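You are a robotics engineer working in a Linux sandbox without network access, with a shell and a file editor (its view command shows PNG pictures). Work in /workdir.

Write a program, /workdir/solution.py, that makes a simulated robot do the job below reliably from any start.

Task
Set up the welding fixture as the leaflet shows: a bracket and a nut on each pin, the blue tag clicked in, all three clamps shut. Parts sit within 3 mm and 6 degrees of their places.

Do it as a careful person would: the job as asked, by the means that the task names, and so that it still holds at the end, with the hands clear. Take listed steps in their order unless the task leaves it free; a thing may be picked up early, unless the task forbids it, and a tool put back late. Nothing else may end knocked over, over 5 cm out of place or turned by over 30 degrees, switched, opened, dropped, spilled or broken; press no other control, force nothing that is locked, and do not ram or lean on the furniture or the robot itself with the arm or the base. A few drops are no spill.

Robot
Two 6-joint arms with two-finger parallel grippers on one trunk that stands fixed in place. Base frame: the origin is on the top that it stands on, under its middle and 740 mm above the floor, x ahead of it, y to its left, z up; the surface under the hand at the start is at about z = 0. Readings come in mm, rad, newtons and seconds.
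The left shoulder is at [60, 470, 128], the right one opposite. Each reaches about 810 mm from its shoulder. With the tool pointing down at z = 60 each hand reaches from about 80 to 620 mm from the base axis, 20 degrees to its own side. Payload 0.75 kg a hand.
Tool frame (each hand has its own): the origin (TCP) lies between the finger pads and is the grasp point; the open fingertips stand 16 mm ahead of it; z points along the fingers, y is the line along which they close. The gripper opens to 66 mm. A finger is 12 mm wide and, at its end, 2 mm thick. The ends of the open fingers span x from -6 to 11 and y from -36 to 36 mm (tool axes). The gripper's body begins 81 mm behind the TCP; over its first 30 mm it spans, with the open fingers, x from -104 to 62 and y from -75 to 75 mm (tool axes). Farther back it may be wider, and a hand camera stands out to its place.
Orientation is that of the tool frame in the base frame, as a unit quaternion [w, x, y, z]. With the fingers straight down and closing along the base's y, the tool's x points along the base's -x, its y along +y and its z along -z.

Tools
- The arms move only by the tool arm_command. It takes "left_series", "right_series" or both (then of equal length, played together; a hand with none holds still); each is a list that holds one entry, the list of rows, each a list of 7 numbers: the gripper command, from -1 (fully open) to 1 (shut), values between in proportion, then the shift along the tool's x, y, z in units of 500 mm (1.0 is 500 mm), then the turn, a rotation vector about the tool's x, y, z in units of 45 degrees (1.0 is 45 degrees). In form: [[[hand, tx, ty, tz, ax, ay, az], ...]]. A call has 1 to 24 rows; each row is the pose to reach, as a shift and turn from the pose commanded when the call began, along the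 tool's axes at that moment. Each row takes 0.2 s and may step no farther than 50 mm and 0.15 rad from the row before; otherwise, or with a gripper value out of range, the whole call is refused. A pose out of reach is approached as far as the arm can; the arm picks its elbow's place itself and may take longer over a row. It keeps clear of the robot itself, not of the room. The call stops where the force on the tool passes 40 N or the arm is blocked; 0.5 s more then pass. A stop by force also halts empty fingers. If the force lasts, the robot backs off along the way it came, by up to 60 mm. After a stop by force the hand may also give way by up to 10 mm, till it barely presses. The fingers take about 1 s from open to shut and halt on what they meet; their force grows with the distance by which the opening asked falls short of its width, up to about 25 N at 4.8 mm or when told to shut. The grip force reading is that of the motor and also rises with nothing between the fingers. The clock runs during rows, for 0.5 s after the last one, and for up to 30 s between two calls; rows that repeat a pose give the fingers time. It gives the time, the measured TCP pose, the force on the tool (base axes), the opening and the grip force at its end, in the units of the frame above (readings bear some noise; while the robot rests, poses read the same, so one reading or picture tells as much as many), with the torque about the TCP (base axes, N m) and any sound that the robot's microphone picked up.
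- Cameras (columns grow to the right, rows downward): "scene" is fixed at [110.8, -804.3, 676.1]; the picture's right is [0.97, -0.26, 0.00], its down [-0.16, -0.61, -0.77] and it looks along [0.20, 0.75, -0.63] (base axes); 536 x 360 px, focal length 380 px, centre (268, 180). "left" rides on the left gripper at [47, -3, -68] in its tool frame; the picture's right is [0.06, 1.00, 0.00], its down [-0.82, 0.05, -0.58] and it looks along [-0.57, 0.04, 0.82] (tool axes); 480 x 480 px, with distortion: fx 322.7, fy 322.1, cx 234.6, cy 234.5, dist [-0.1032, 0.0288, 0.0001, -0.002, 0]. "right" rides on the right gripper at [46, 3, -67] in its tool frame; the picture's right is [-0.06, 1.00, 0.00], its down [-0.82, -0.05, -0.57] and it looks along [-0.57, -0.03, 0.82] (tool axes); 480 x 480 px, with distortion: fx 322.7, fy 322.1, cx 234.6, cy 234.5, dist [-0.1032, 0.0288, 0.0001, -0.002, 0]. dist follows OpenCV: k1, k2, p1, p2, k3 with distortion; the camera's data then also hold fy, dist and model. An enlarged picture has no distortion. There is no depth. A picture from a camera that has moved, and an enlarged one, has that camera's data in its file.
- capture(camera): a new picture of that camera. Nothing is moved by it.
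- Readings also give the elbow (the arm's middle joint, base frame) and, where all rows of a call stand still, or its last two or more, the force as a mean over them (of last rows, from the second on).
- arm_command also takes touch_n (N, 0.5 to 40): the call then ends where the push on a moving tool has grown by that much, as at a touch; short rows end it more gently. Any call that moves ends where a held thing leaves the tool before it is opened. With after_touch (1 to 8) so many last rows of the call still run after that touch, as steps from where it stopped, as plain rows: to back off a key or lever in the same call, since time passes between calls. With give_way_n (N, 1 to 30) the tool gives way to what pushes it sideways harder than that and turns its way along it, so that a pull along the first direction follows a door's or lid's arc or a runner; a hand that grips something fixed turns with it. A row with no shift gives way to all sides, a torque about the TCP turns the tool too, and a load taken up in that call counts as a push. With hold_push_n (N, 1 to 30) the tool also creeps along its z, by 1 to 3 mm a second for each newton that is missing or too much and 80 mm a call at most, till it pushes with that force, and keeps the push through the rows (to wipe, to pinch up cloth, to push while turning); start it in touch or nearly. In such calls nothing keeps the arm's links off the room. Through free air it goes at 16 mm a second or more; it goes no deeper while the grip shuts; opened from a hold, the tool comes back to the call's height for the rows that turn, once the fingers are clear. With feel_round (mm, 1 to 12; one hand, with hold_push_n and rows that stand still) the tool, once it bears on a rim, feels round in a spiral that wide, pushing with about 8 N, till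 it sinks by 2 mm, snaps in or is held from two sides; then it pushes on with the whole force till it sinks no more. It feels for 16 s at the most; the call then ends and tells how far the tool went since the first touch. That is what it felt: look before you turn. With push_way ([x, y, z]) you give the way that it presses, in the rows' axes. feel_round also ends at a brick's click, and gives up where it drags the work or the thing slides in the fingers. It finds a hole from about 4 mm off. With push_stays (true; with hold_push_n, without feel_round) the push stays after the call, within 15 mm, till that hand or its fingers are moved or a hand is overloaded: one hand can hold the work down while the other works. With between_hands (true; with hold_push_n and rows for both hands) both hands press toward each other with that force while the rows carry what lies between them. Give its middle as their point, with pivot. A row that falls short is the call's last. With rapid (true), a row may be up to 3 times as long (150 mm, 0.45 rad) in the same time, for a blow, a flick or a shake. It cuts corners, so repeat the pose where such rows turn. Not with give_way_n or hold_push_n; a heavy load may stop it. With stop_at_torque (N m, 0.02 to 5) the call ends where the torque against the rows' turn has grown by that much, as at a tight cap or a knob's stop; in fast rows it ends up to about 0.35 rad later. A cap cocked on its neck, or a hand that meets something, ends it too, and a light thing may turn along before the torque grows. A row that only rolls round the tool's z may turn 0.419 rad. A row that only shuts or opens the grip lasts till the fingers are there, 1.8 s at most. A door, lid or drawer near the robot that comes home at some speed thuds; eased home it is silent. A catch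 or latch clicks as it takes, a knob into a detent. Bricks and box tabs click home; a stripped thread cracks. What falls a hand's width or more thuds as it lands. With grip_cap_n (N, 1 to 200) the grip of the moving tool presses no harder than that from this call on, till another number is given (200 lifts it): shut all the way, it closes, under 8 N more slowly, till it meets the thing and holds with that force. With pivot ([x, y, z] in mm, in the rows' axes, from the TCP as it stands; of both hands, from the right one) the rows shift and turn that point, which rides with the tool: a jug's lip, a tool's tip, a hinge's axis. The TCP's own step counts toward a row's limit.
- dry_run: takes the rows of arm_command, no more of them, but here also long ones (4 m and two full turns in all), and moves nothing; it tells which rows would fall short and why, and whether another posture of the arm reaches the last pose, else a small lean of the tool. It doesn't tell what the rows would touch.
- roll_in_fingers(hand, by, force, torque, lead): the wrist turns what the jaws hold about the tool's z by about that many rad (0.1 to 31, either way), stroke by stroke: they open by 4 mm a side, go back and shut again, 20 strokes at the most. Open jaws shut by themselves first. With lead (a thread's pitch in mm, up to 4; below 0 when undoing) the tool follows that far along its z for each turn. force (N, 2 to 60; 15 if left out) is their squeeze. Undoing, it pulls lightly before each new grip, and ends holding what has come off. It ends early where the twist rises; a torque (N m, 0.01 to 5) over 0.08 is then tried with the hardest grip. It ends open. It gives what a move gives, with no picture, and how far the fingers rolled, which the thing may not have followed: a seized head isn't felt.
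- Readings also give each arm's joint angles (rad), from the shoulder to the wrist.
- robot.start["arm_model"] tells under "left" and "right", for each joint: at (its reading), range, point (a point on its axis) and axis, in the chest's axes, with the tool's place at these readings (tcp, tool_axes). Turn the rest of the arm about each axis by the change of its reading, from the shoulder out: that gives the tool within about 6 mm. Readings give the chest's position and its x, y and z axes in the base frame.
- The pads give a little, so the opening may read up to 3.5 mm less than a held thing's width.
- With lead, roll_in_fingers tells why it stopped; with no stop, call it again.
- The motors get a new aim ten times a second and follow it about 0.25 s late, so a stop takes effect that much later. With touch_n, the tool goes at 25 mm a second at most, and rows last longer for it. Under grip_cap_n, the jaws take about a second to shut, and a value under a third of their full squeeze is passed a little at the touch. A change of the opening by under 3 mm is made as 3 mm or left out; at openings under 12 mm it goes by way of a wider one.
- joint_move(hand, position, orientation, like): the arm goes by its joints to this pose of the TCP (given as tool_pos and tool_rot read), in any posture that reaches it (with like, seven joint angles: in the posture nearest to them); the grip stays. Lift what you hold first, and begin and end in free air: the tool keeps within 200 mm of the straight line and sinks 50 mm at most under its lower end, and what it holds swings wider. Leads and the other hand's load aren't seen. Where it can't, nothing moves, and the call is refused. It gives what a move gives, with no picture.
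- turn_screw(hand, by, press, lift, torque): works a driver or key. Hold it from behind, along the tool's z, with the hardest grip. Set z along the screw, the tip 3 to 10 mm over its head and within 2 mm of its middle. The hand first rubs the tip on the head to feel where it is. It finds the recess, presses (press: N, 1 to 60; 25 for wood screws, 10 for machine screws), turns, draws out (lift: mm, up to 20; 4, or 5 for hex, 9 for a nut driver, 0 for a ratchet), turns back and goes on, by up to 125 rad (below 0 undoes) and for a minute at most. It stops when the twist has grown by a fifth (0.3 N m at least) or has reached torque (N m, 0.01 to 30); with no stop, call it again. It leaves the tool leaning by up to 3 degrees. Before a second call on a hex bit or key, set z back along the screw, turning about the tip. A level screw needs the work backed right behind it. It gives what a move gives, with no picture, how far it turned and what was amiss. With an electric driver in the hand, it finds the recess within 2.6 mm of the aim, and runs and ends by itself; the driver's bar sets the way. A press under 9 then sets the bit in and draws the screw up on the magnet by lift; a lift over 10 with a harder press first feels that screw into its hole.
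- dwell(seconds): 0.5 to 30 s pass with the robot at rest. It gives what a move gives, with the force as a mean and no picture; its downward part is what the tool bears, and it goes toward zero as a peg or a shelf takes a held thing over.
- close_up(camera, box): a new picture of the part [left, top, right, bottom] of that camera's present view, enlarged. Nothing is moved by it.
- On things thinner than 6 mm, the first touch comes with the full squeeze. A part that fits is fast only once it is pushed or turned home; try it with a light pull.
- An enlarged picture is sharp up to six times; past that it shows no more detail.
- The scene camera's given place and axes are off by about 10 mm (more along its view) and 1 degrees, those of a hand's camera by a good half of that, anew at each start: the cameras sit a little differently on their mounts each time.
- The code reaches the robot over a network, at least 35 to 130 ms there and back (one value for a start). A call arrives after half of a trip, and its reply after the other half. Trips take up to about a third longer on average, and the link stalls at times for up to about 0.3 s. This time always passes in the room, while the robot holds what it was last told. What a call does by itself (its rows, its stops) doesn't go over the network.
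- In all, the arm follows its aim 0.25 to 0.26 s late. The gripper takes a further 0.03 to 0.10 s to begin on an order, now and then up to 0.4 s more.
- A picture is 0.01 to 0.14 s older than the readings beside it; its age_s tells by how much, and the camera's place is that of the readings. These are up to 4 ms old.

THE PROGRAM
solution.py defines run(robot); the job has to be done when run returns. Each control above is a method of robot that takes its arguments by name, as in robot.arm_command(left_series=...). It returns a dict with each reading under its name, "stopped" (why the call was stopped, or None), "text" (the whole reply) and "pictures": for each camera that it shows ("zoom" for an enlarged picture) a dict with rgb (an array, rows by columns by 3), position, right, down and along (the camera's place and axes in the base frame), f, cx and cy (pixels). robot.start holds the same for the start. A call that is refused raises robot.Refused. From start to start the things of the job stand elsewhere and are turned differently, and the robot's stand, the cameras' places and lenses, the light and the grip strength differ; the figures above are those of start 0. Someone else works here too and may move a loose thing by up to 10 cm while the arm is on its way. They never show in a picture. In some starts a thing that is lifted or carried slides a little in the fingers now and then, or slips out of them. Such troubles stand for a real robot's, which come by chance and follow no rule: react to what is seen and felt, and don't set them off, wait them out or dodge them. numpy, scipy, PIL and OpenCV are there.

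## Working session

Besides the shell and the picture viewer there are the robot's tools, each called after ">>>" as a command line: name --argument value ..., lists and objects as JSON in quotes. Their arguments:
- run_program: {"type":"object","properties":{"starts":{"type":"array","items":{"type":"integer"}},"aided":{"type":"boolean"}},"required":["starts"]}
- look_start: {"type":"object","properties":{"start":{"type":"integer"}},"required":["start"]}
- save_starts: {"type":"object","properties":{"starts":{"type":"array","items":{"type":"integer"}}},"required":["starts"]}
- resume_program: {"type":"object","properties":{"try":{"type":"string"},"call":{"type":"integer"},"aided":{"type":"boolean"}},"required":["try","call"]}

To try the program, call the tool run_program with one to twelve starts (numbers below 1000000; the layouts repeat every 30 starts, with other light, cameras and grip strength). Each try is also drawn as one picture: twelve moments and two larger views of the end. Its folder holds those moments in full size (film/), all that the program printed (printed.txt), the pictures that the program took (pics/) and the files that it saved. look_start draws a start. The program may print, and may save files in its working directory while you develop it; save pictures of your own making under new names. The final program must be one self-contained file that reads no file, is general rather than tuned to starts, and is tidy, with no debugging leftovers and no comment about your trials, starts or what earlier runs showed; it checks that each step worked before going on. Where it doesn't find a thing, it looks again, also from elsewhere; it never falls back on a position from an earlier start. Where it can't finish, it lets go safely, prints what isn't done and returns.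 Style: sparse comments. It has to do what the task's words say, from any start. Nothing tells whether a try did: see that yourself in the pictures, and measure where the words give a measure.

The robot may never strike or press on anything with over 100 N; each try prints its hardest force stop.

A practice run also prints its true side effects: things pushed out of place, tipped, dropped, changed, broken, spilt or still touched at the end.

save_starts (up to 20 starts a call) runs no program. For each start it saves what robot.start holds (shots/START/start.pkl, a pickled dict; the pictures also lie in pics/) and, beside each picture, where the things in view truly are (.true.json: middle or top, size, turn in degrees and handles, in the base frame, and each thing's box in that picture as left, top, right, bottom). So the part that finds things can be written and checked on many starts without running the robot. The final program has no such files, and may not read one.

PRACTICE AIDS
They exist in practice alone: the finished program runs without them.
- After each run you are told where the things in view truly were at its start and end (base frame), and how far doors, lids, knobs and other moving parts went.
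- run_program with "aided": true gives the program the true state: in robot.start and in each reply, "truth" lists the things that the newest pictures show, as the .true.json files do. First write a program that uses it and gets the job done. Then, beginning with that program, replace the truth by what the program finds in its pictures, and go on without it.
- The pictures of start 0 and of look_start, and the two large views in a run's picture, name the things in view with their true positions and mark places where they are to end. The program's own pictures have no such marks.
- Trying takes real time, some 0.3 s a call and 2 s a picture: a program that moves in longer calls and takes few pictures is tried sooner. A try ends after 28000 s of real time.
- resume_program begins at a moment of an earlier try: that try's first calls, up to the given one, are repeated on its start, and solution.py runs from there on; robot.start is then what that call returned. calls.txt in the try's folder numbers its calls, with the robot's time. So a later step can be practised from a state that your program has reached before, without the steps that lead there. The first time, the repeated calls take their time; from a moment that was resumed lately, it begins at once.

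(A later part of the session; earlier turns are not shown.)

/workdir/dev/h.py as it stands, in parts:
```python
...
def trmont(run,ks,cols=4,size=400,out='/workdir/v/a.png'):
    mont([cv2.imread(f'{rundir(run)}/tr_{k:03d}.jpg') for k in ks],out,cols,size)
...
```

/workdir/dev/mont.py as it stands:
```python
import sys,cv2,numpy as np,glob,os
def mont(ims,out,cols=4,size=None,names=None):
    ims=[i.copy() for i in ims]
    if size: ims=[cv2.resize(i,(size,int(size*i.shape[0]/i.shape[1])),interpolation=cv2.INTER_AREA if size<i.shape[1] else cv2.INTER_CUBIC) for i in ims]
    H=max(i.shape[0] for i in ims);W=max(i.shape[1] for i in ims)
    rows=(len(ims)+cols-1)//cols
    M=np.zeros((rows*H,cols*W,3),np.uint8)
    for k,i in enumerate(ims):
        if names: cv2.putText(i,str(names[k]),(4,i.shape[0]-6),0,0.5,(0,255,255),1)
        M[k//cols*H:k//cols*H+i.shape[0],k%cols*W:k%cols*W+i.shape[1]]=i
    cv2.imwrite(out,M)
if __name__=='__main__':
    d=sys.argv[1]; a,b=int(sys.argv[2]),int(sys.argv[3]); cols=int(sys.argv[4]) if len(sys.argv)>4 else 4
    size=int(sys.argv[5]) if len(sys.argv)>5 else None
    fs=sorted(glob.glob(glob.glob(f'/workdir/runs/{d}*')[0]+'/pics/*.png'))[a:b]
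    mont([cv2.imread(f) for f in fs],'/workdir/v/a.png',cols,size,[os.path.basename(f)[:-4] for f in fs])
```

```bash
cd /workdir; sed -n 1,260p src/h_job.py
```

```text
# ---------------------------------------------------------------- the job

class Place:
    """Where a part belongs, how deep it goes in there, and the rim or the other place's part that centres it."""

    def __init__(self, name, pose, depth, on=None, rim=None):
        self.kind, self.nominal, self.depth, self.on = KINDS[name], pose, depth, on
        self.rim = rim and Shape([np.r_[rim, np.array(rim) - UP]], [rim], step=1)
        self.part = None

    @property
    def pose(self):
        pose = self.nominal.copy()
        if self.on and self.on.part:
            pose[:2, 3] = self.on.part.pose[:2, 3]
        return pose


class Lost(Failed):
    def __init__(self, part):
        super().__init__(f"the {part.kind.name} is not where it was")
        self.part = part


class Load:
    """A part in the fingers, and its seat in the tool's frame."""

    def __init__(self, part, grasp, seat):
        self.part, self.width, self.firm, self.seat = part, grasp.width, grasp.firm, seat

    @property
    def grasp(self):
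        return Grasp(inv(self.seat), self.width, 0.0, self.firm)


def fixture_places():
    tag = Place("tag", shift(*TAG_PLACE, TOP - 9), 9, rim=ring(12.8, 9).tolist())
    electrodes = [Place("electrode", shift(0, y, TOP - 10), 10, rim=ring(15.8, 10).tolist()) for y in STATIONS]
    pins = [Place("pin", under.nominal, 30, under) for under in electrodes]
    blocks = [Place("block", shift(SLOT_X, y, TOP - 10) @ rz(math.pi / 2), 10, rim=frame(-40.2, 40.2, -12.6, 12.6, 10))
              for y in STATIONS]
    brackets = [Place("bracket", pin.nominal @ shift(z=30) @ rz(math.pi), 23, pin) for pin in pins]
    nuts = [Place("nut", pin.nominal @ shift(z=33), 20, pin) for pin in pins]
    return [tag] + electrodes + pins + blocks + brackets + nuts


class Job(Bench):
    def __init__(self, robot):
        super().__init__(robot)
        self.places = fixture_places()
        self.errand, self.setbacks = None, 0
        self.clicked, self.presses = False, 0

    def spare(self, name):
        return [part for part in self.parts(name) if all(place.part is not part for place in self.places)]

    def stopovers(self, part):
        """Places where a part can wait for another hand or grasp."""
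        kind, found = part.kind, []
        if kind.name == "pin":
            return [place for place in self.places if place.kind is kind and not place.part]
        centre = shift(*-kind.shape.centre[:2])
        turns = [0] if kind.shape.radius < 30 else [math.pi / 2, -math.pi / 2][:2 if kind.name == "bracket" else 1]
        spots = [(-52, y, TOP) for y in range(-125, 126, 25)] + [(-135, y, 0) for y in range(-150, 151, 50)]
        for spot, turn in itertools.product(spots, turns):
            pose = shift(*spot) @ rz(turn) @ centre
            points = apply(pose, kind.cloud)
            if (all(thing.gap(points) > (4 if thing in self.loose and spot[2] else 12)
                    for thing in self.things(part, self.plate))
                    and (abs(points[:, 1]).max() < 175 and norm(points[:, :2] - TAG_PLACE).min() > 12 if spot[2]
                         else self.plate.gap(points) > 12)):
                found.append(Place(kind.name, pose, 0))
        return found

    def site(self, part, at, spare, thorough=False):
        return Site(self.things(part), at.pose, at.depth, spare, part.kind, thorough)

    def relays(self, part, end):
        """For each stopover from which the part can go on to the end: the cost of that, the place and its site."""
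        found = []
        for stop in self.stopovers(part):
            cost, onward = best_transfer(self.arms, part.kind.grasps, [end, self.site(part, stop, 10)])
            if onward:
                found.append((cost + RELAY_COST, stop, self.site(part, stop, 6)))
        return sorted(found, key=lambda entry: entry[0])

    def plan(self, part, place):
        """Berths of the part's next move toward its place, and the place where that move ends."""
        end, kind = self.site(part, place, 6), part.kind
        relays = functools.cache(lambda: self.relays(part, end))
        for choice, spare in ((kind.grasps, 10), (kind.grasps, 5), (kind.awkward, 9), (kind.awkward, 4)):
            awkward = choice is kind.awkward
            start, goal = self.site(part, part, spare, awkward), place
            cost, berths = (math.inf, None) if awkward else best_transfer(self.arms, choice, [start, end])
            if cost > RELAY_COST + 0.3 and best_transfer(self.arms, choice, [start])[1]:
                for onward, stop, site in relays():
                    first, found = best_transfer(self.arms, choice, [start, site], cost - onward)
                    if found:
                        cost, berths, goal = first + onward, found, stop
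            if berths:
                return *berths, goal, cost
        raise Failed(f"no hand can bring the {kind.name} to its place")

    def approach(self, berth):
        arm = berth.arm
        self.travel(arm, arm.solve(berth.tool(berth.length), slack=0.12))
        arm.berth = berth

    def sight(self, arm, part, reach):
        """Measures where a resting part is: from close by, else from elsewhere; tells whether the hand has stayed."""
        for side in (None, math.pi / 2, -math.pi / 2):
            if side is None:
                view = arm.look(part.corners, reach + 5)
            else:
                self.back_out(arm)
                view, reach = self.view_of(apply(part.pose, part.shape.centre) + (0, 0, 25), 190, side, [part]), max(reach, 5)
            if view:
                others = self.things(part)
                fit = view.locate(part, others, reach)
                self.trace("take", view, part, fit)
                if fit.share > 0.5 and view.filled(part.kind, fit.pose, others) > 0.55:
                    part.move(fit.pose)
                    return side is None
                if part.pose[2, 3] < 5 and not part.stock:
                    break
        raise Lost(part)

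    def back_out(self, arm):
        if arm.berth:
            arm.berth.leave()

    def take(self, part, berth):
        arm, kind = berth.arm, part.kind
        arm.opening = berth.opening
        part.pose = berth.pose
        self.approach(berth)
        holder = next((holder for holder in self.parts("holder") if part in holder.stock), None)
        above = min(kind.shape.high[2] - apply(berth.grasp.pose, (3, 0, 16))[2] + 6, 25)
        for thing, reach in ((holder, 10), (part, 3 if holder else 10), (part, 3))[not holder:]:
            if not self.sight(arm, thing, reach):
                raise Failed(f"the {kind.name} is hard to see")
            berth.pose = part.pose
            if thing is part:
                arm.learn(0.7)
            if thing is part and berth.reached[2] > above + 6:
                arm.slide(berth.tool(max(above, berth.rise)), berth.tool(above))
        if not arm.land(berth.tool(min(7, above)), berth.tool(), 1.3):
            raise Failed(f"the fingers did not get round the {kind.name}")
        off = to_vector(inv(arm.tool) @ berth.tool())
        arm.grip(0)
        print("  grip", kind.name, off * (1, 1, 1, 57, 57, 57), arm.width)
        if not berth.grasp.width - (4.5 if berth.grasp.firm else 10) < arm.width < berth.grasp.width + 4:
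            raise Failed(f"the {kind.name} is not in the fingers")
        arm.load = Load(part, berth.grasp, from_vector(off * (1, 0, 1, 0, 1, 0)) @ inv(berth.grasp.pose))
        if holder:
            holder.stock.remove(part)
        berth.leave()

    def see_load(self, arm, guide=None):
        """Measures how the part sits in the fingers, and where the part is that it goes into."""
        load, others = arm.load, self.things()
        part, kind = load.part, load.part.kind
        part.pose = arm.tool @ load.seat
        view = arm.look(np.r_[part.corners, guide.corners] if guide else part.corners, 6)
        askew, pad = math.atan(load.seat[2, 1] / load.seat[1, 1]), np.array([3, 0, 9])
        seats = [load.seat, shift(*pad) @ rx(-askew) @ shift(*-pad) @ load.seat][:1 if load.firm else 2]
        best = Fit(part.pose)
        for (reach, turn), seat in itertools.product(((2, 0), (6, 0.15), (14, 0.4)), seats):
            if best.share < 0.8:
                axes = shift(*apply(inv(seat), pad)) @ rotation(inv(seat)) @ ON_SIDE
                spread = (reach, reach, 1.5, 0.01 if load.firm else 0.1, kind.play, 0.04 + turn)
                fit = view.measure(kind.shape, view.tool @ seat, others, spread, reach, turn, axes)
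                best = fit if fit.share > best.share + 0.04 else best
        self.trace("load", view, part, best)
        if best.share < 0.5:
            raise Failed(f"the {kind.name} is not seen in the fingers")
        part.pose, load.seat = best.pose, inv(view.tool) @ best.pose
        if guide:
            fit = view.measure(guide.shape, guide.pose, self.things(guide) + [part], (2, 2, 0.1, 1e-4, 1e-4, 1e-4), 2.5)
            self.trace("under", view, guide, fit)
            if fit.count > 22 and fit.share > 0.65:
                guide.pose = fit.pose

    def put(self, berth, place):
        """Brings the held part over the place, finds the way in, sets it down and lets go."""
        arm, part, depth = berth.arm, berth.arm.load.part, place.depth
        guide = Thing(place.rim, place.pose) if place.rim else place.on and place.on.part
        site = Site(self.things(part), berth.pose, depth, 6, part.kind)
        self.approach(berth)
        self.see_load(arm, guide)
        planned, berth.grasp = berth.tool(berth.length), arm.load.grasp
        if site.clear(berth, -2) == math.inf:
            raise Failed(f"the {part.kind.name} has slid too far in the fingers")
        if norm(to_vector(inv(planned) @ berth.tool(berth.length))[3:]) > 0.12:
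            self.approach(berth)
        arm.learn(0.7)
        for turn in range(4):
            if guide:
                berth.pose = shift(*(guide.pose - berth.pose)[:2, 3]) @ berth.pose
            arm.slide(berth.tool(depth + 7))
            if depth:
                self.see_load(arm, guide)
                berth.grasp = arm.load.grasp
                if site.clear(copy.copy(berth), -2) == math.inf:
                    raise Failed(f"the {part.kind.name} has slid too far in the fingers")
            if guide:
                berth.pose = shift(*(guide.pose - berth.pose)[:2, 3]) @ berth.pose
            print("  over", berth.reached)
            if norm(arm.tool[:3, 3] - arm.tool_at(arm.aim)[:3, 3]) < 5:
                arm.learn(0.5)
            self.trace("over", berth)
            if self.enter(berth, depth, 0.6 + 0.4 * turn) if depth else self.lower(berth, depth, (0, 0)):
                break
        else:
            raise Failed(f"the {part.kind.name} does not go in")
        part.pose, part.depth, arm.load = berth.pose, depth, None
        arm.grip(berth.opening)
        berth.leave()
        arm.grip(berth.opening + 14)
        self.sight(arm, part, 3 if depth else 8)
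        if depth and apart(part.pose, berth.pose) > 2.5:
            raise Failed(f"the {part.kind.name} is not in its place")
        if guide:
            part.pose[:2, 3] = guide.pose[:2, 3]

    def lower(self, berth, depth, aside):
        """Sets down a part that has found its way in; tells whether it got to the bottom."""
        for push in (3, 8):
            berth.arm.slide(berth.tool(-push, aside), step=4)
            print("  down", berth.reached, berth.arm.force)
            if berth.reached[2] < 1.5:
                return True
        return berth.reached[2] < max(3, depth / 3)

    def enter(self, berth, depth, spread):
        """Taps round the opening, each time where it most likely is; tells whether the part went in and down."""
        arm, holes = berth.arm, self.chance.normal(size=(300, 2)) * spread
        odds, aim, trim = np.ones(len(holes)), np.zeros(2), np.zeros(2)

        def sinks(by):
            arm.slide(berth.tool(depth - by, aim + trim), step=3.5)
            if berth.reached[2] > depth + 1.5 or depth - by / 2 < berth.reached[2] < depth - 1.5:
                arm.slide(berth.tool(depth - by - 4, aim + trim), step=3.5)
            print("  press", by, aim + trim, berth.reached - (0, 0, depth), arm.force)
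            trim[:] += 0.5 * (aim - berth.reached[:2])
            return berth.reached[2] < depth - by * 0.6

        for attempt in range(4):
            if attempt:
                arm.slide(berth.tool(depth + 7, aim + trim), hold=1)
            if sinks(5) and (depth < 15 or sinks(12)) and self.lower(berth, depth, aim + trim):
                return True
            odds *= np.where(norm(holes - berth.reached[:2]) < 0.6, 0.2, 1)
            aim = holes[((norm(holes[:, None] - holes) < 0.9) @ odds).argmax()]
        return False

    def click_in(self, tag):
        """Presses on the tag's top with the shut fingertips until it snaps."""
```

```bash
cd /workdir; sed -n 260,500p src/h_job.py; cat dev/h.py; cat dev/ed.py dev/build.py
```

```text
        """Presses on the tag's top with the shut fingertips until it snaps."""
        button = KINDS["button"]
        site = Site(self.things(tag), tag.pose, 1, 0, button)
        _, berths = best_transfer(self.arms, button.grasps, [site])
        if not berths:
            raise Failed("no hand can press the tag")
        berth, arm = berths[0], berths[0].arm
        self.presses += 1
        arm.heard.clear()
        self.approach(berth)
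        arm.grip(0)
        arm.learn()
        arm.slide(berth.tool(6))
        arm.learn()
        for push in range(4, 50, 3):
            stop = arm.follow(arm.line([berth.tool(-push)], 3))
            print("  press", push, arm.tool[:3, 3] - berth.tool()[:3, 3], arm.force, arm.heard)
            if stop or arm.heard or arm.force[2] > 34:
                break
        self.clicked = bool(arm.heard)
        berth.leave()

    def carry_on(self, arm, place):
        """Berth and place for a part that is still held after some trouble."""
        load, end = arm.load, self.site(arm.load.part, place, 6)
        self.see_load(arm)
        goals = [(0.0, place, end)] if load.firm and self.setbacks < 2 else []
        for _, goal, site in itertools.chain(goals, *(self.relays(load.part, end) for _ in [0])):
            berth = site.berth(arm, load.grasp)
            if berth:
                return berth, goal
        raise Failed(f"there is no place to set the {load.part.kind.name} down")

    def fill(self, kind):
        """Moves a part of the kind to an empty place, or to a stopover on the way there."""
        empty = [place for place in self.places if place.kind is kind and not place.part]
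        holding = next((arm for arm in self.arms if arm.load), None)
        if self.errand is None or self.errand[0] not in self.loose:
            pairs = zip(sorted(self.spare(kind.name), key=lambda part: part.pose[1, 3]), empty)
            self.errand = max(pairs, key=lambda pair: apart(pair[0].pose, pair[1].pose))
        part, place = self.errand
        if holding:
            put, goal = self.carry_on(holding, place)
        else:
            pick, put, goal, cost = self.plan(part, place)
            print("move", kind.name, pick.arm.side, goal is place, round(cost, 2), round(math.degrees(math.acos(-pick.grasp.pose[2, 2]))))
            self.take(part, pick)
        put.arm.heard.clear()
        self.put(put, goal)
        self.setbacks = 0
        if goal is place:
            place.part, self.errand = part, None
            self.clicked |= kind.name == "tag" and any("snap" in sound for sound in put.arm.heard)

    def plan_swing(self, lever, start):
        """The arm, its pose for each angle of the lever, and the berths before and after."""
        pivot, others, options = shift(*lever.pose[:3, 3]), self.things(lever), []
        angles = np.linspace(start, math.pi / 2 + 0.15, 8)
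        for arm, radius, roll, first, last, yaw in itertools.product(
                self.arms, (62, 52), ROLLS, (0, 0.2, -0.2, 0.35), (0, 0.2, 0.4), (0, math.pi)):
            def grasp(angle, radius=radius, roll=roll, first=first, last=last, yaw=yaw):
                pitch = np.interp(angle, (0, math.pi / 2), (first, last))
                return Grasp(shift(radius) @ rx(roll) @ ry(angle - pitch) @ pointing_down(yaw) @ shift(-3, 0, -5), 13)

            path = [arm.solve(pivot @ ry(-angle) @ grasp(angle).pose) for angle in angles]
            if all(q is not None for q in path) and abs(np.diff(path, axis=0)).max() < 0.6:
                cost = 3 * roll ** 2 + first ** 2 + last ** 2 + max(map(reach_cost, path)) + (62 - radius) / 100
                options.append((cost, arm, grasp, path))
        best = (math.inf,)
        for cost, arm, grasp, path in sorted(options, key=lambda option: option[0]):
            if cost < best[0]:
                room = min(arm.gaps(q, 13, others + [Thing(LEVER_ARM, pivot @ ry(-angle))]).min() for q, angle in zip(path, angles))
                berths = [Site(others + [Thing(LEVER, pivot @ ry(-angle))], pivot @ ry(-angle), 0, 14).berth(arm, grasp(angle))
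                          for angle in (start, math.pi / 2) if room > 1]
                if berths and all(berths):
                    cost += max(0, 1 - room / 8) ** 2 + sum(berth.cost for berth in berths) / 4
                    best = min(best, (cost, grasp, *berths), key=lambda option: option[0])
        if len(best) == 1:
            raise Failed("no hand reaches a clamp")
        return best[1:]

    def lever_angle(self, lever, view):
        """The angle at which the view shows the lever's red handle, if it shows it."""
        pivot, others = shift(*lever.pose[:3, 3]), self.things(lever)
        angles = np.radians(np.arange(-10, 101, 2))
        shares = np.array([view.filled(KINDS["handle"], pivot @ ry(-angle), others) for angle in angles])
        print("  lever", np.degrees(angles[shares > shares.max() - 0.05].mean()), shares.max())
        return angles[shares > shares.max() - 0.05].mean() if shares.max() > 0.6 else None

    def see_lever(self, lever):
        pivot = shift(*lever.pose[:3, 3])
        for side in (math.pi / 2, -math.pi / 2, None):
            view = self.view_of(apply(pivot, (20, 0, 50)), 220, side, [lever])
            angle = view and self.lever_angle(lever, view)
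            if angle is not None:
                self.trace("lever", view, lever, Fit(pivot @ ry(-angle)))
                lever.pose = pivot @ ry(-(math.pi / 2 if angle > 1.48 else angle if angle > 0.08 else 0))
                return
        raise Failed("a clamp's handle is not seen")

    def shut(self, lever):
        """Takes the clamp's handle, swings it upright and pushes on until it clicks."""
        pivot, start = shift(*lever.pose[:3, 3]), math.atan2(lever.pose[2, 0], lever.pose[0, 0])
        grasp, before, after = self.plan_swing(lever, start)
        arm = before.arm
        print("shut", arm.side, before.grasp.pose[:3, 2], before.cost, after.cost)
        arm.opening = before.opening
        self.approach(before)
        arm.learn(0.7)
        arm.slide(before.tool(max(20, before.rise)))
        arm.learn(0.7)
        if not arm.land(before.tool(7), before.tool(), 2):
            raise Failed("the fingers did not get round a clamp's handle")
        arm.grip(0)
        print("  grip", arm.width)
        if not 8 < arm.width < 19:
            raise Failed("a clamp's handle is not in the fingers")
        arm.heard.clear()
        self.trace("over", before)
        angles = np.linspace(start, math.pi / 2, 19)[1:]
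        for part in np.array_split(angles, 9):
            stop = arm.follow(arm.line([pivot @ ry(-angle) @ grasp(angle).pose for angle in part], 8))
            at = apply(inv(pivot) @ arm.tool, (3, 0, 5))
            print("  swing", np.degrees(part[-1]), np.degrees(math.atan2(at[2], at[0])), norm(at), at[1], arm.force, arm.width, arm.heard, stop)
            if stop or arm.heard and part[-1] > 1.2:
                break
        for push in range(3, 30, 3):
            if stop or arm.heard or arm.force[0] > 30:
                break
            stop = arm.follow(arm.line([shift(-push) @ after.tool()], 3))
            at = apply(inv(pivot) @ arm.tool, (3, 0, 5))
            print("  push", push, np.degrees(math.atan2(at[2], at[0])), norm(at), at[1], arm.force, arm.width, arm.heard, stop)
        arm.slide(after.tool())
        arm.berth, lever.pose = after, after.pose
        arm.grip(after.opening)
        after.leave()
        self.see_lever(lever)

    def set_down(self, arm):
        """Lowers whatever the fingers hold onto a free spot until it touches, and lets go."""
        if not arm.load:
            return
        part = arm.load.part
        part.pose, things = arm.tool @ arm.load.seat, self.things()
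        spots = [np.array([x, y, 0]) for x in range(-200, 241, 40) for y in range(-400, 401, 40)]
        for spot in sorted(spots, key=lambda spot: norm(spot - part.pose[:3, 3])):
            if gaps(things, ring(part.shape.radius, 10, *spot[:2], 12), 10).min() > 5 < gaps(things, spot[None], 10).min():
                goals = [shift(*spot[:2], z) @ pointing_down(yaw) for yaw in [heading(arm.root) + math.pi / 2 * arm.sign] for z in (90, 17)]
                path = [arm.solve(goal) for goal in goals]
                if all(q is not None and arm.gaps(q, WIDEST, things)[1:].min() > 10 for q in path):
                    self.travel(arm, path[0])
                    arm.follow(arm.line(goals[1:], 4), touch_n=12)
                    part.pose, arm.load = arm.tool @ arm.load.seat, None
                    arm.grip(arm.width + 12)
                    arm.slide(goals[0])
                    self.forget(part)
                    return

    def recover(self, trouble):
        """Gets the hand free after a step has failed, and takes note of what has gone astray."""
        self.setbacks += 1
        arm = self.active
        if isinstance(trouble, Lost):
            self.forget(trouble.part)
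        if arm is None:
            return
        arm.note(arm.robot.dwell(seconds=1))
        if arm.load and arm.width < max(1, arm.load.width - 10):
            part, arm.load.part.pose, arm.load = arm.load.part, arm.tool @ arm.load.seat, None
            self.forget(part)
        if arm.berth and not arm.load:
            arm.grip(max(arm.berth.opening, arm.width + 6))
        self.back_out(arm)
        if arm.load and self.setbacks > 3:
            self.set_down(arm)

    def undone(self):
        """What is left to do, in the leaflet's order."""
        steps = [(f"a {place.kind.name} is not in its place", functools.partial(self.fill, place.kind))
                 for place in self.places if not place.part]
        tag = self.places[0].part
        if tag and tag.kind.name == "tag" and not self.clicked and self.presses < 3:
            steps.insert(0, ("the tag is not clicked in", functools.partial(self.click_in, tag)))
        return steps + [("a clamp is not shut", functools.partial(self.shut, lever))
                        for lever in self.levers if lever.pose[2, 0] < 0.999]

    def work(self):
        trouble = None
        for _ in range(120):
            try:
                if trouble:
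                    self.recover(trouble)
                trouble = None
                self.trace("step")
                if self.missing():
                    self.search(self.last_seen)
                if self.slots:
                    self.stock(self.parts("holder")[0])
                if not self.undone():
                    return
                self.undone()[0][1]()
            except Failed as error:
                print("trouble:", error)
                trouble = error
                if self.setbacks > 7:
                    raise

    def withdraw(self):
        """Sets down what is still held and takes the hand out of the way."""
        arm = self.active
        for step in (self.back_out, self.set_down, self.park) if arm else ():
            try:
                step(arm)
            except (Failed, arm.robot.Refused) as error:
                print("trouble:", error)

    def trace(self, *args):
        pass


def run(robot):
    job = Job(robot)
    try:
        job.find_fixture()
        job.trace("step")
        job.survey()
        job.work()
    except (Failed, robot.Refused) as error:
        print("Giving up:", error)
    job.withdraw()
    left = [what for what, _ in job.undone()] + ["the clamps were not found"] * (not job.levers)
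    print("Not done: " + "; ".join(left) if left else "The fixture is set up.")
# development harness: logging, replay, overlays
import sys,pickle,glob,time,copy,os
sys.path.insert(0,'/workdir/dev')
import core
from core import *
from mont import mont
np.set_printoptions(precision=2,suppress=True,linewidth=200)
class Log:
    keep=0
    def __init__(s,robot): s.r=robot; s.log=[('start',{},robot.start)]; s.start=robot.start; s.Refused=robot.Refused; s.n=0; s.views=[]
    def __getattr__(s,n):
        if n.startswith('__'): raise AttributeError(n)
        def f(**k):
            s.n+=1
            r=getattr(s.r,n)(**k); s.log.append((n,k,{**r,'pictures':{}} if s.n>s.keep else r)); return r
        return f
    def __reduce__(s): return (type(None),())
    def save(s): pickle.dump(s.log,open('log.pkl','wb'))
class End(BaseException): pass
class Replay:
    class Refused(Exception): pass
    def __init__(s,run):
        s.log=pickle.load(open(rundir(run)+'/log.pkl','rb')); s.start=s.log[0][2]; s.n=0
    def __reduce__(s): return (type(None),())
    def __getattr__(s,n):
        if n.startswith('__'): raise AttributeError(n)
        def f(**k):
            s.n+=1
            if s.n>=len(s.log): raise End()
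            if s.log[s.n][0]!=n: print('replay diverged at',s.n,n,s.log[s.n][0]); raise End()
            return s.log[s.n][2]
        return f
def rundir(run): return glob.glob(f'/workdir/runs/{run}')[0] if '_' in run else glob.glob(f'/workdir/runs/{run}*')[0]
def draw(view,items,scale=1,gam=.7,crop=None,others=()):
    im=((view.rgb[...,::-1]/255.)**gam*255).astype(np.uint8);o=np.zeros(2)
    if crop is not None:
        c,h=crop;o=np.clip(np.round(c).astype(int)-h,0,480-2*h);im=im[o[1]:o[1]+2*h,o[0]:o[0]+2*h]
    im=cv2.resize(im,None,fx=scale,fy=scale,interpolation=cv2.INTER_CUBIC)
    for shape,pose,col in items:
        if not shape.lines: continue
        P,_=view.edges(shape,pose,others)
        for u in view.project(pose,P): cv2.circle(im,tuple(np.round(((u-o+.5)*scale-.5)*4).astype(int).tolist()),3,col,-1,cv2.LINE_AA,2)
    return im
def f2(v): return '['+' '.join(f'{x:.1f}' for x in v)+']'
DEG=np.array([1,1,1,57.3,57.3,57.3])
def refresh(j):
    for p in j.loose: p.kind=KINDS[p.kind.name];p.shape=p.kind.shape
    for p in j.places: p.kind=KINDS[p.kind.name]
    j.plate.shape=PLATE
    for t in j.levers: t.shape=LEVER;t.pose[0,3]=PIVOT_X
    for t in j.fixed[-3:]: t.shape=CLAMP_FOOT;t.pose[0,3]=PIVOT_X
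    j.leaflet.shape=LEAFLET;j.mast.shape=MAST
    for t in j.feet: t.shape=ARM_FOOT
    return j
def ck(run,n): return refresh(pickle.load(open(rundir(run)+f'/ck_{n}.pkl','rb')))
class Dev:
    """tracing and checkpoints for a Job"""
    def __init__(s,robot,ckpt=None):
        s.R=Log(robot);s.k=0;s.base=0;s.out=open('trace.txt','w')
        if ckpt:
            s.job=pickle.load(open(glob.glob(f'/workdir/runs/{ckpt[0]}*/ck_{ckpt[1]}.pkl')[0],'rb'));s.base=ckpt[1]
            for a in s.job.arms:
                a.robot=s.R;a.berth=getattr(a,"berth",None)
                if not hasattr(a,'lens'): a.lens=pickle.load(open('/workdir/shots/6/start.pkl','rb'))['pictures'][a.side]
                if a.load: a.load.part.kind=KINDS[a.load.part.kind.name]
            refresh(s.job)
            for k,v in dict(errand=None,setbacks=0,clicked=True,presses=0,slots=[],last_seen=None).items(): s.job.__dict__.setdefault(k,v)
            if not hasattr(s.job.loose[0],'stock'):
                for t in s.job.fixed+s.job.loose: t.stock=[]
                s.job.parts('holder')[0].stock=s.job.spare('pin')+s.job.spare('nut')
            for p in s.job.loose: p.kind=KINDS[p.kind.name];p.shape=p.kind.shape
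            for p in s.job.places: p.kind=KINDS[p.kind.name]
        else: s.job=None
        Job.trace=lambda job,*a: (setattr(s,'job',job),s.trace(*a))
        core.print=s.note
    @property
    def n(s): return s.base+s.R.n
    def note(s,*a):
        print(s.n,*[f2(x) if isinstance(x,np.ndarray) else x for x in a],file=s.out,flush=True)
        if isinstance(a[0],str) and a[0].startswith(('trouble','Giving','Not done','The fix')): print(s.n,*a)
    def trace(s,tag,view=None,part=None,fit=None):
        if tag=='step': s.ckpt('step');return
        if tag=='over': s.job.berth=view;s.ckpt('over');return
        if tag=='search':
            s.k+=1;s.note(f'#{s.k}',tag,view.arm.side[0],[k.name for k in s.job.missing()])
            im=draw(view,[(t.shape,t.pose,(0,255,255)) for t in s.job.loose]);cv2.putText(im,f'{s.k} {tag}',(4,18),0,.6,(0,255,0),2)
            cv2.imwrite(f'tr_{s.k:03d}.jpg',im)
            pickle.dump((tag,view.rgb,view.camera,view.tool,view.focal,view.middle,view.width,None,None,None),open(f'tr_{s.k:03d}.pkl','wb'));return
        s.k+=1;d=to_vector(inv(part.pose)@fit.pose)*DEG
        s.note(f'#{s.k}',tag,part.kind.name if part.kind else '',view.arm.side[0],f2(d),fit.count,f'{fit.share:.2f}',part.kind and f'{view.filled(part.kind,fit.pose,s.job.things(part)):.2f}',f'x{view.focal[0]/322:.1f}')
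        im=draw(view,[(part.shape,fit.pose,(0,255,255))],others=s.job.things(part));cv2.putText(im,f'{s.k} {tag}',(4,18),0,.6,(0,255,0),2)
        cv2.imwrite(f'tr_{s.k:03d}.jpg',im)
        pickle.dump((tag,view.rgb,view.camera,view.tool,view.focal,view.middle,view.width,part.kind and part.kind.name,part.pose,fit.pose),open(f'tr_{s.k:03d}.pkl','wb'))
    def ckpt(s,why=''):
        pickle.dump(s.job,open(f'ck_{s.n}.pkl','wb'));s.note('ckpt',why)
def skipping():
    rec=Job.recover
    def recover(j,trouble):
        rec(j,trouble)
        if (j.setbacks>2 or 'not found' in str(trouble)) and j.errand and not any(a.load for a in j.arms):
            part,place=j.errand;core.print('trouble: SKIP',part.kind.name);j.errand=None;j.setbacks=0
            if part in j.loose: j.loose.remove(part);j.fixed.insert(3,part)
            for o in j.loose: o.stock=[p for p in o.stock if p is not part]
            COUNTS[part.kind.name]-=1
            j.places=[p for p in j.places if p is not place and p.on is not place and not (p.on and p.on.on is place)]
    Job.recover=recover
def go(robot,ckpt=None):
    D=Dev(robot,ckpt);j=D.job
    try:
        if ckpt:
            try:
                if not j.loose: j.survey()
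                j.work()
            except Failed as e: print('giving up',e)
            j.withdraw();print([w for w,_ in j.undone()])
        else: core.run(D.R)
    finally: D.R.save()
def trmont(run,ks,cols=4,size=400,out='/workdir/v/a.png'):
    mont([cv2.imread(f'{rundir(run)}/tr_{k:03d}.jpg') for k in ks],out,cols,size)
def trview(run,k):
    tag,rgb,cam,tool,focal,middle,width,kind,p0,p1=pickle.load(open(f'{rundir(run)}/tr_{k:03d}.pkl','rb'))
    v=View.__new__(View);v.rgb,v.camera,v.tool,v.focal,v.middle,v.width=rgb,cam,tool,focal,middle,width;v.eye=cam[:3,3];v.size=np.array(rgb.shape[1::-1])
    v.fingers=[Thing(shape,tool@shift(y=side*width/2)) for side,shape in FINGERS.items()]
    return v,kind,p0,p1
def sub(f,a,b,n=1):
    f='/workdir/src/'+f;s=open(f).read(); assert s.count(a)>=1,(f,a); open(f,'w').write(s.replace(a,b) if n==0 else s.replace(a,b,n))
def between(f,a,b,new):
    f='/workdir/src/'+f;s=open(f).read();i=s.index(a);k=s.index(b,i+1) if b else len(s);open(f,'w').write(s[:i]+new+s[k:])
import glob,sys
src=''.join(open(f).read() for f in sorted(glob.glob('/workdir/src/[a-z]_*.py')))
open('/workdir/dev/core.py','w').write(src)
if len(sys.argv)>1 and sys.argv[1]=='final': open('/workdir/solution.py','w').write(src)
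```

```bash
cd /workdir/runs; ls -d 040*; grep -n "move block" -A22 040_start3/trace.txt | grep -v ckpt | cut -c1-130 | head -120
```

```text
040_start1
040_start3
040_start4
040_start5
040_start7
040_start8
118:271 move block right True 1.21 24
119-273 #55 take block r [0.5 0.1 0.6 -0.0 -0.0 0.0] 204 0.92 1.00 x1.5
120-275 #56 take block r [0.1 -0.1 -0.0 0.0 -0.0 -0.0] 202 0.99 1.00 x1.4
121-277   grip block [-0.3 -1.1 0.3 -0.1 0.3 0.1] 23.0
122-281 #57 load block r [-1.0 0.9 0.9 0.1 0.1 -0.0] 151 0.93 0.61 x1.2
123-281 #58 under  r [0.0 0.0 0.0 0.0 0.0 0.0] 0 0.00 None x1.2
124-283 #59 load block r [-1.2 0.1 0.3 -0.0 -0.2 0.1] 151 0.81 0.60 x1.2
125-283 #60 under  r [0.0 0.0 0.0 0.0 0.0 0.0] 0 0.00 None x1.2
126-283   over [0.7 -1.2 16.3]
128-285   press 5 [0.0 0.0] [0.8 -0.4 -2.0] [0.2 -3.3 12.1]
129-287   press 5 [-0.6 0.1] [0.8 -1.0 -3.5] [1.2 -3.0 9.4]
130-288   down [0.8 -1.5 2.7] [-1.2 -7.3 13.7]
131-289   down [0.8 -1.4 2.7] [-0.8 -8.0 18.2]
132-293 #61 take block r [0.6 0.8 -0.7 0.0 0.0 0.1] 204 0.87 0.94 x2.0
134:293 move block right False 2.2 0
135-296 #62 take block r [-0.4 -0.2 0.2 -0.0 0.0 -0.1] 237 0.91 1.00 x1.6
136-298 #63 take block r [-0.1 0.0 0.2 0.0 0.0 0.0] 237 0.91 1.00 x1.5
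137-302   grip block [0.1 -0.1 -0.9 -0.0 0.2 0.1] 23.0
138-305 #64 load block r [0.9 -0.5 0.1 -0.3 -0.2 -0.0] 220 0.85 0.97 x1.2
139-306   over [-0.6 -0.5 6.1]
141-307   down [-0.5 0.3 0.4] [1.4 2.0 9.7]
142-311 #65 take block r [0.3 -0.9 0.1 -0.0 -0.0 0.5] 237 0.91 1.00 x1.6
144:311 move block left True 0.98 24
145-314 #66 take block l [-0.2 -0.1 -0.1 -0.0 -0.0 -0.0] 202 0.88 1.00 x1.6
146-316 #67 take block l [-0.1 0.1 0.3 -0.0 -0.0 -0.0] 200 0.94 1.00 x1.5
147-319   grip block [0.6 -0.5 -0.1 -0.1 0.1 -0.1] 23.0
148-323 #68 load block l [-1.1 0.2 0.5 0.1 0.2 -0.0] 200 0.86 0.59 x1.2
149-323 #69 under  l [0.0 0.0 0.0 0.0 0.0 0.0] 0 0.00 None x1.2
150-325 #70 load block l [-0.4 -0.4 -0.3 0.1 -0.1 0.1] 200 0.85 0.63 x1.2
151-325 #71 under  l [0.0 0.0 0.0 0.0 0.0 0.0] 0 0.00 None x1.2
152-325   over [0.7 1.0 17.0]
154-326   press 5 [0.0 0.0] [1.1 0.0 -4.7] [0.7 -1.6 2.7]
155-327   down [0.9 -0.5 -0.4] [0.2 -1.0 7.9]
156-331 #72 take block l [-0.1 0.5 -1.1 -0.0 0.0 0.1] 202 0.82 1.00 x1.9
158:331 move block right True 0.99 24
159-334 #73 take block r [0.5 0.8 0.1 0.0 -0.0 0.1] 202 0.96 1.00 x1.4
160-336 #74 take block r [0.2 -0.0 0.3 -0.0 -0.0 0.0] 202 0.97 0.91 x1.4
161-339   grip block [-0.2 0.1 0.4 0.0 0.2 0.0] 23.0
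162-342 #75 load block r [-0.5 0.7 -0.0 -0.1 -0.5 0.1] 154 0.95 0.72 x1.2
163-342 #76 under  r [0.0 0.0 0.0 0.0 0.0 0.0] 0 0.00 None x1.2
164-344 #77 load block r [-1.3 -0.2 0.4 -0.0 -0.3 0.1] 153 0.88 0.77 x1.2
165-344 #78 under  r [0.0 0.0 0.0 0.0 0.0 0.0] 0 0.00 None x1.2
166-344   over [0.6 0.3 15.9]
168-345   press 5 [0.0 0.0] [0.0 1.9 -3.3] [2.9 2.1 7.7]
169-346   down [0.3 1.7 4.1] [0.3 0.1 8.4]
170-347   down [0.6 2.3 3.7] [-1.3 -2.5 12.7]
171-349   press 5 [0.2 -0.9] [0.5 -0.7 -5.1] [1.0 1.3 2.8]
172-350   down [0.5 0.4 3.3] [-2.0 -3.7 7.6]
173-351   down [0.9 1.1 3.1] [-2.5 -4.2 12.4]
174-355 #79 take block r [0.4 0.7 0.2 -0.0 0.0 -0.0] 204 0.49 1.00 x2.0
175-358 #80 take block r [0.5 0.7 0.1 0.0 0.0 -0.2] 216 0.68 1.00 x1.0
177-358 move bracket left True 0.04 0
178-361 #81 take bracket l [-0.6 0.4 -0.4 -0.0 -0.0 -1.0] 211 0.87 1.00 x1.4
179-363 #82 take bracket l [0.0 0.3 0.0 -0.0 -0.0 0.0] 207 0.89 1.00 x1.3
180-367   grip bracket [0.2 -0.1 -0.2 0.1 0.2 0.1] 56.2
```

```bash
cd /workdir/dev; python3 -c "
from h import *
trmont('040_start3',[57,59,61,75,77,79,80,70,72],3,480)
"; grep -h "under\| press \|down\|move" ../runs/040_start[1457]/trace.txt | grep -A9 "move block .* True" | cut -c1-100 | head -90
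```

```text
383 move block right True 0.97 24
393 #71 under  r [0.0 0.0 0.0 0.0 0.0 0.0] 0 0.00 None x1.0
395 #73 under  r [0.0 0.0 0.0 0.0 0.0 0.0] 0 0.00 None x1.0
396   press 5 [0.0 0.0] [0.1 1.5 -0.0] [0.6 -0.7 8.8]
398   press 5 [-0.1 -0.8] [-0.9 0.9 -0.0] [-2.3 -3.4 8.5]
400   press 5 [0.4 -1.3] [1.6 -0.5 -4.4] [2.1 2.1 7.1]
401   down [1.8 -0.2 0.1] [2.2 0.7 7.5]
405 move block right True 0.96 24
416 #78 under  r [0.0 0.0 0.0 0.0 0.0 0.0] 0 0.00 None x1.0
418 #80 under  r [0.0 0.0 0.0 0.0 0.0 0.0] 0 0.00 None x1.0
419   press 5 [0.0 0.0] [-0.3 -0.5 -4.7] [1.0 1.9 3.0]
420   down [0.1 -0.1 0.4] [-1.2 1.2 9.0]
424 move block right True 0.99 24
434 #85 under  r [0.0 0.0 0.0 0.0 0.0 0.0] 0 0.00 None x1.0
436 #87 under  r [0.0 0.0 0.0 0.0 0.0 0.0] 0 0.00 None x1.2
438   press 5 [0.0 0.0] [2.2 0.4 -2.8] [-1.5 -5.2 10.8]
441   press 5 [-1.2 -0.3] [1.4 1.3 -2.4] [0.4 -2.4 9.6]
444   press 5 [-1.9 -0.9] [1.6 0.3 -3.3] [0.9 -3.2 9.6]
445   down [1.6 -0.5 3.7] [1.5 -4.9 12.3]
446   down [2.0 -0.4 3.6] [-0.8 -9.3 22.4]
449   press 5 [-2.7 -1.1] [-0.5 2.6 -0.6] [-1.0 -0.6 10.1]
451 #89 under  r [0.0 0.0 0.0 0.0 0.0 0.0] 0 0.00 None x1.0
--
265 move block right True 0.98 24
276 #69 under  r [0.0 0.0 0.0 0.0 0.0 0.0] 0 0.00 None x1.0
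278 #71 under  r [0.0 0.0 0.0 0.0 0.0 0.0] 0 0.00 None x1.0
279   press 5 [0.0 0.0] [-0.1 2.0 0.7] [1.0 0.7 7.2]
281   press 5 [0.2 -1.0] [1.0 -1.2 -3.2] [-0.7 -0.9 3.1]
282   down [1.5 -0.6 0.3] [2.8 2.9 7.3]
345 move block right True 0.97 24
354 #76 under  r [0.0 0.0 0.0 0.0 0.0 0.0] 0 0.00 None x1.0
356 #78 under  r [0.0 0.0 0.0 0.0 0.0 0.0] 0 0.00 None x1.0
357   press 5 [0.0 0.0] [1.2 -0.5 -4.1] [2.3 0.2 5.4]
358   down [1.5 0.2 0.4] [1.3 -2.2 9.7]
362 move block right True 0.98 24
373 #83 under  r [0.0 0.0 0.0 0.0 0.0 0.0] 0 0.00 None x1.0
375 #85 under  r [0.0 0.0 0.0 0.0 0.0 0.0] 0 0.00 None x1.0
376   press 5 [0.0 0.0] [1.2 1.5 -0.9] [2.1 0.7 6.2]
378   press 5 [-0.6 -0.8] [0.5 0.5 0.1] [2.0 1.1 9.1]
380   press 5 [-1.0 -1.3] [-1.2 0.8 -0.0] [0.7 0.3 7.6]
382   press 5 [-0.5 -1.8] [1.3 -0.7 -1.1] [2.8 2.1 5.8]
384 #87 under  r [0.0 0.0 0.0 0.0 0.0 0.0] 0 0.00 None x1.0
385   press 5 [0.0 0.0] [0.7 2.2 0.1] [0.8 1.0 7.6]
387   press 5 [-0.3 -1.1] [1.4 -0.8 -3.6] [2.4 1.4 3.9]
--
229 move block right True 1.02 24
240 #61 under  r [0.0 0.0 0.0 0.0 0.0 0.0] 0 0.00 None x1.2
242 #63 under  r [0.0 0.0 0.0 0.0 0.0 0.0] 0 0.00 None x1.2
243   press 5 [0.0 0.0] [-0.3 -1.5 -6.3] [-1.4 -4.1 3.1]
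244   down [0.4 -1.2 -0.9] [2.5 0.3 9.6]
313 move block right True 1.0 24
326 #68 under  r [0.0 0.0 0.0 0.0 0.0 0.0] 0 0.00 None x1.2
328 #70 under  r [0.0 0.0 0.0 0.0 0.0 0.0] 0 0.00 None x1.2
329   press 5 [0.0 0.0] [0.5 -0.8 -1.2] [-1.0 -3.2 6.8]
331   press 5 [-0.4 0.5] [-0.9 1.5 -0.9] [-2.5 -3.7 4.1]
333   press 5 [-0.0 -0.2] [0.4 1.2 -1.0] [1.1 0.8 4.9]
335   press 5 [-0.3 -0.8] [-0.7 0.2 -1.1] [0.4 0.8 4.9]
337 #72 under  r [0.0 0.0 0.0 0.0 0.0 0.0] 0 0.00 None x1.2
338   press 5 [0.0 0.0] [0.3 1.0 -1.4] [0.0 -0.0 4.3]
341   press 5 [0.1 -0.8] [0.7 1.3 -1.7] [-0.8 -0.4 7.3]
--
358 move block right True 0.97 24
370 #77 under  r [0.0 0.0 0.0 0.0 0.0 0.0] 0 0.00 None x1.2
372 #79 under  r [0.0 0.0 0.0 0.0 0.0 0.0] 0 0.00 None x1.2
373   press 5 [0.0 0.0] [0.7 1.8 -1.3] [0.5 -0.1 8.4]
376   press 5 [-0.4 -0.9] [0.3 -2.0 -9.4] [1.2 0.4 3.4]
377   down [1.0 -1.5 -0.1] [-1.6 -5.3 11.1]
381 move bracket left False 1.24 0
395   down [-0.7 -0.9 -0.2] [1.0 -2.0 6.3]
399 move bracket right True 0.02 0
411 #88 under pin r [-0.0 0.0 0.0 0.0 0.0 0.0] 0 0.00 1.00 x1.0
--
276 move block left True 0.98 24
288 #74 under  l [0.0 0.0 0.0 0.0 0.0 0.0] 0 0.00 None x1.2
290 #76 under  l [0.0 0.0 0.0 0.0 0.0 0.0] 0 0.00 None x1.2
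291   press 5 [0.0 0.0] [0.2 -0.0 -5.1] [1.7 -2.3 3.3]
292   down [0.4 -0.2 0.2] [0.9 -3.6 8.2]
425 move block right True 0.98 24
437 #81 under  r [0.0 0.0 0.0 0.0 0.0 0.0] 0 0.00 None x1.2
439 #83 under  r [0.0 0.0 0.0 0.0 0.0 0.0] 0 0.00 None x1.2
440   press 5 [0.0 0.0] [0.3 0.4 -5.1] [1.9 1.2 3.0]
441   down [0.6 1.2 -0.7] [1.7 0.1 8.4]
445 move block right True 0.99 24
457 #88 under  r [0.0 0.0 0.0 0.0 0.0 0.0] 0 0.00 None x1.2
459 #90 under  r [0.0 0.0 0.0 0.0 0.0 0.0] 0 0.00 None x1.2
460   press 5 [0.0 0.0] [0.1 -0.4 -3.9] [1.6 2.2 2.6]
461   down [0.5 0.4 -0.4] [2.1 3.3 6.1]
465 move bracket left True 0.03 0
478 #95 under pin l [0.0 0.0 0.0 0.0 0.0 0.0] 0 0.00 1.00 x1.0
480 #97 under pin l [0.0 0.0 0.0 0.0 0.0 0.0] 0 0.00 1.00 x1.0
```

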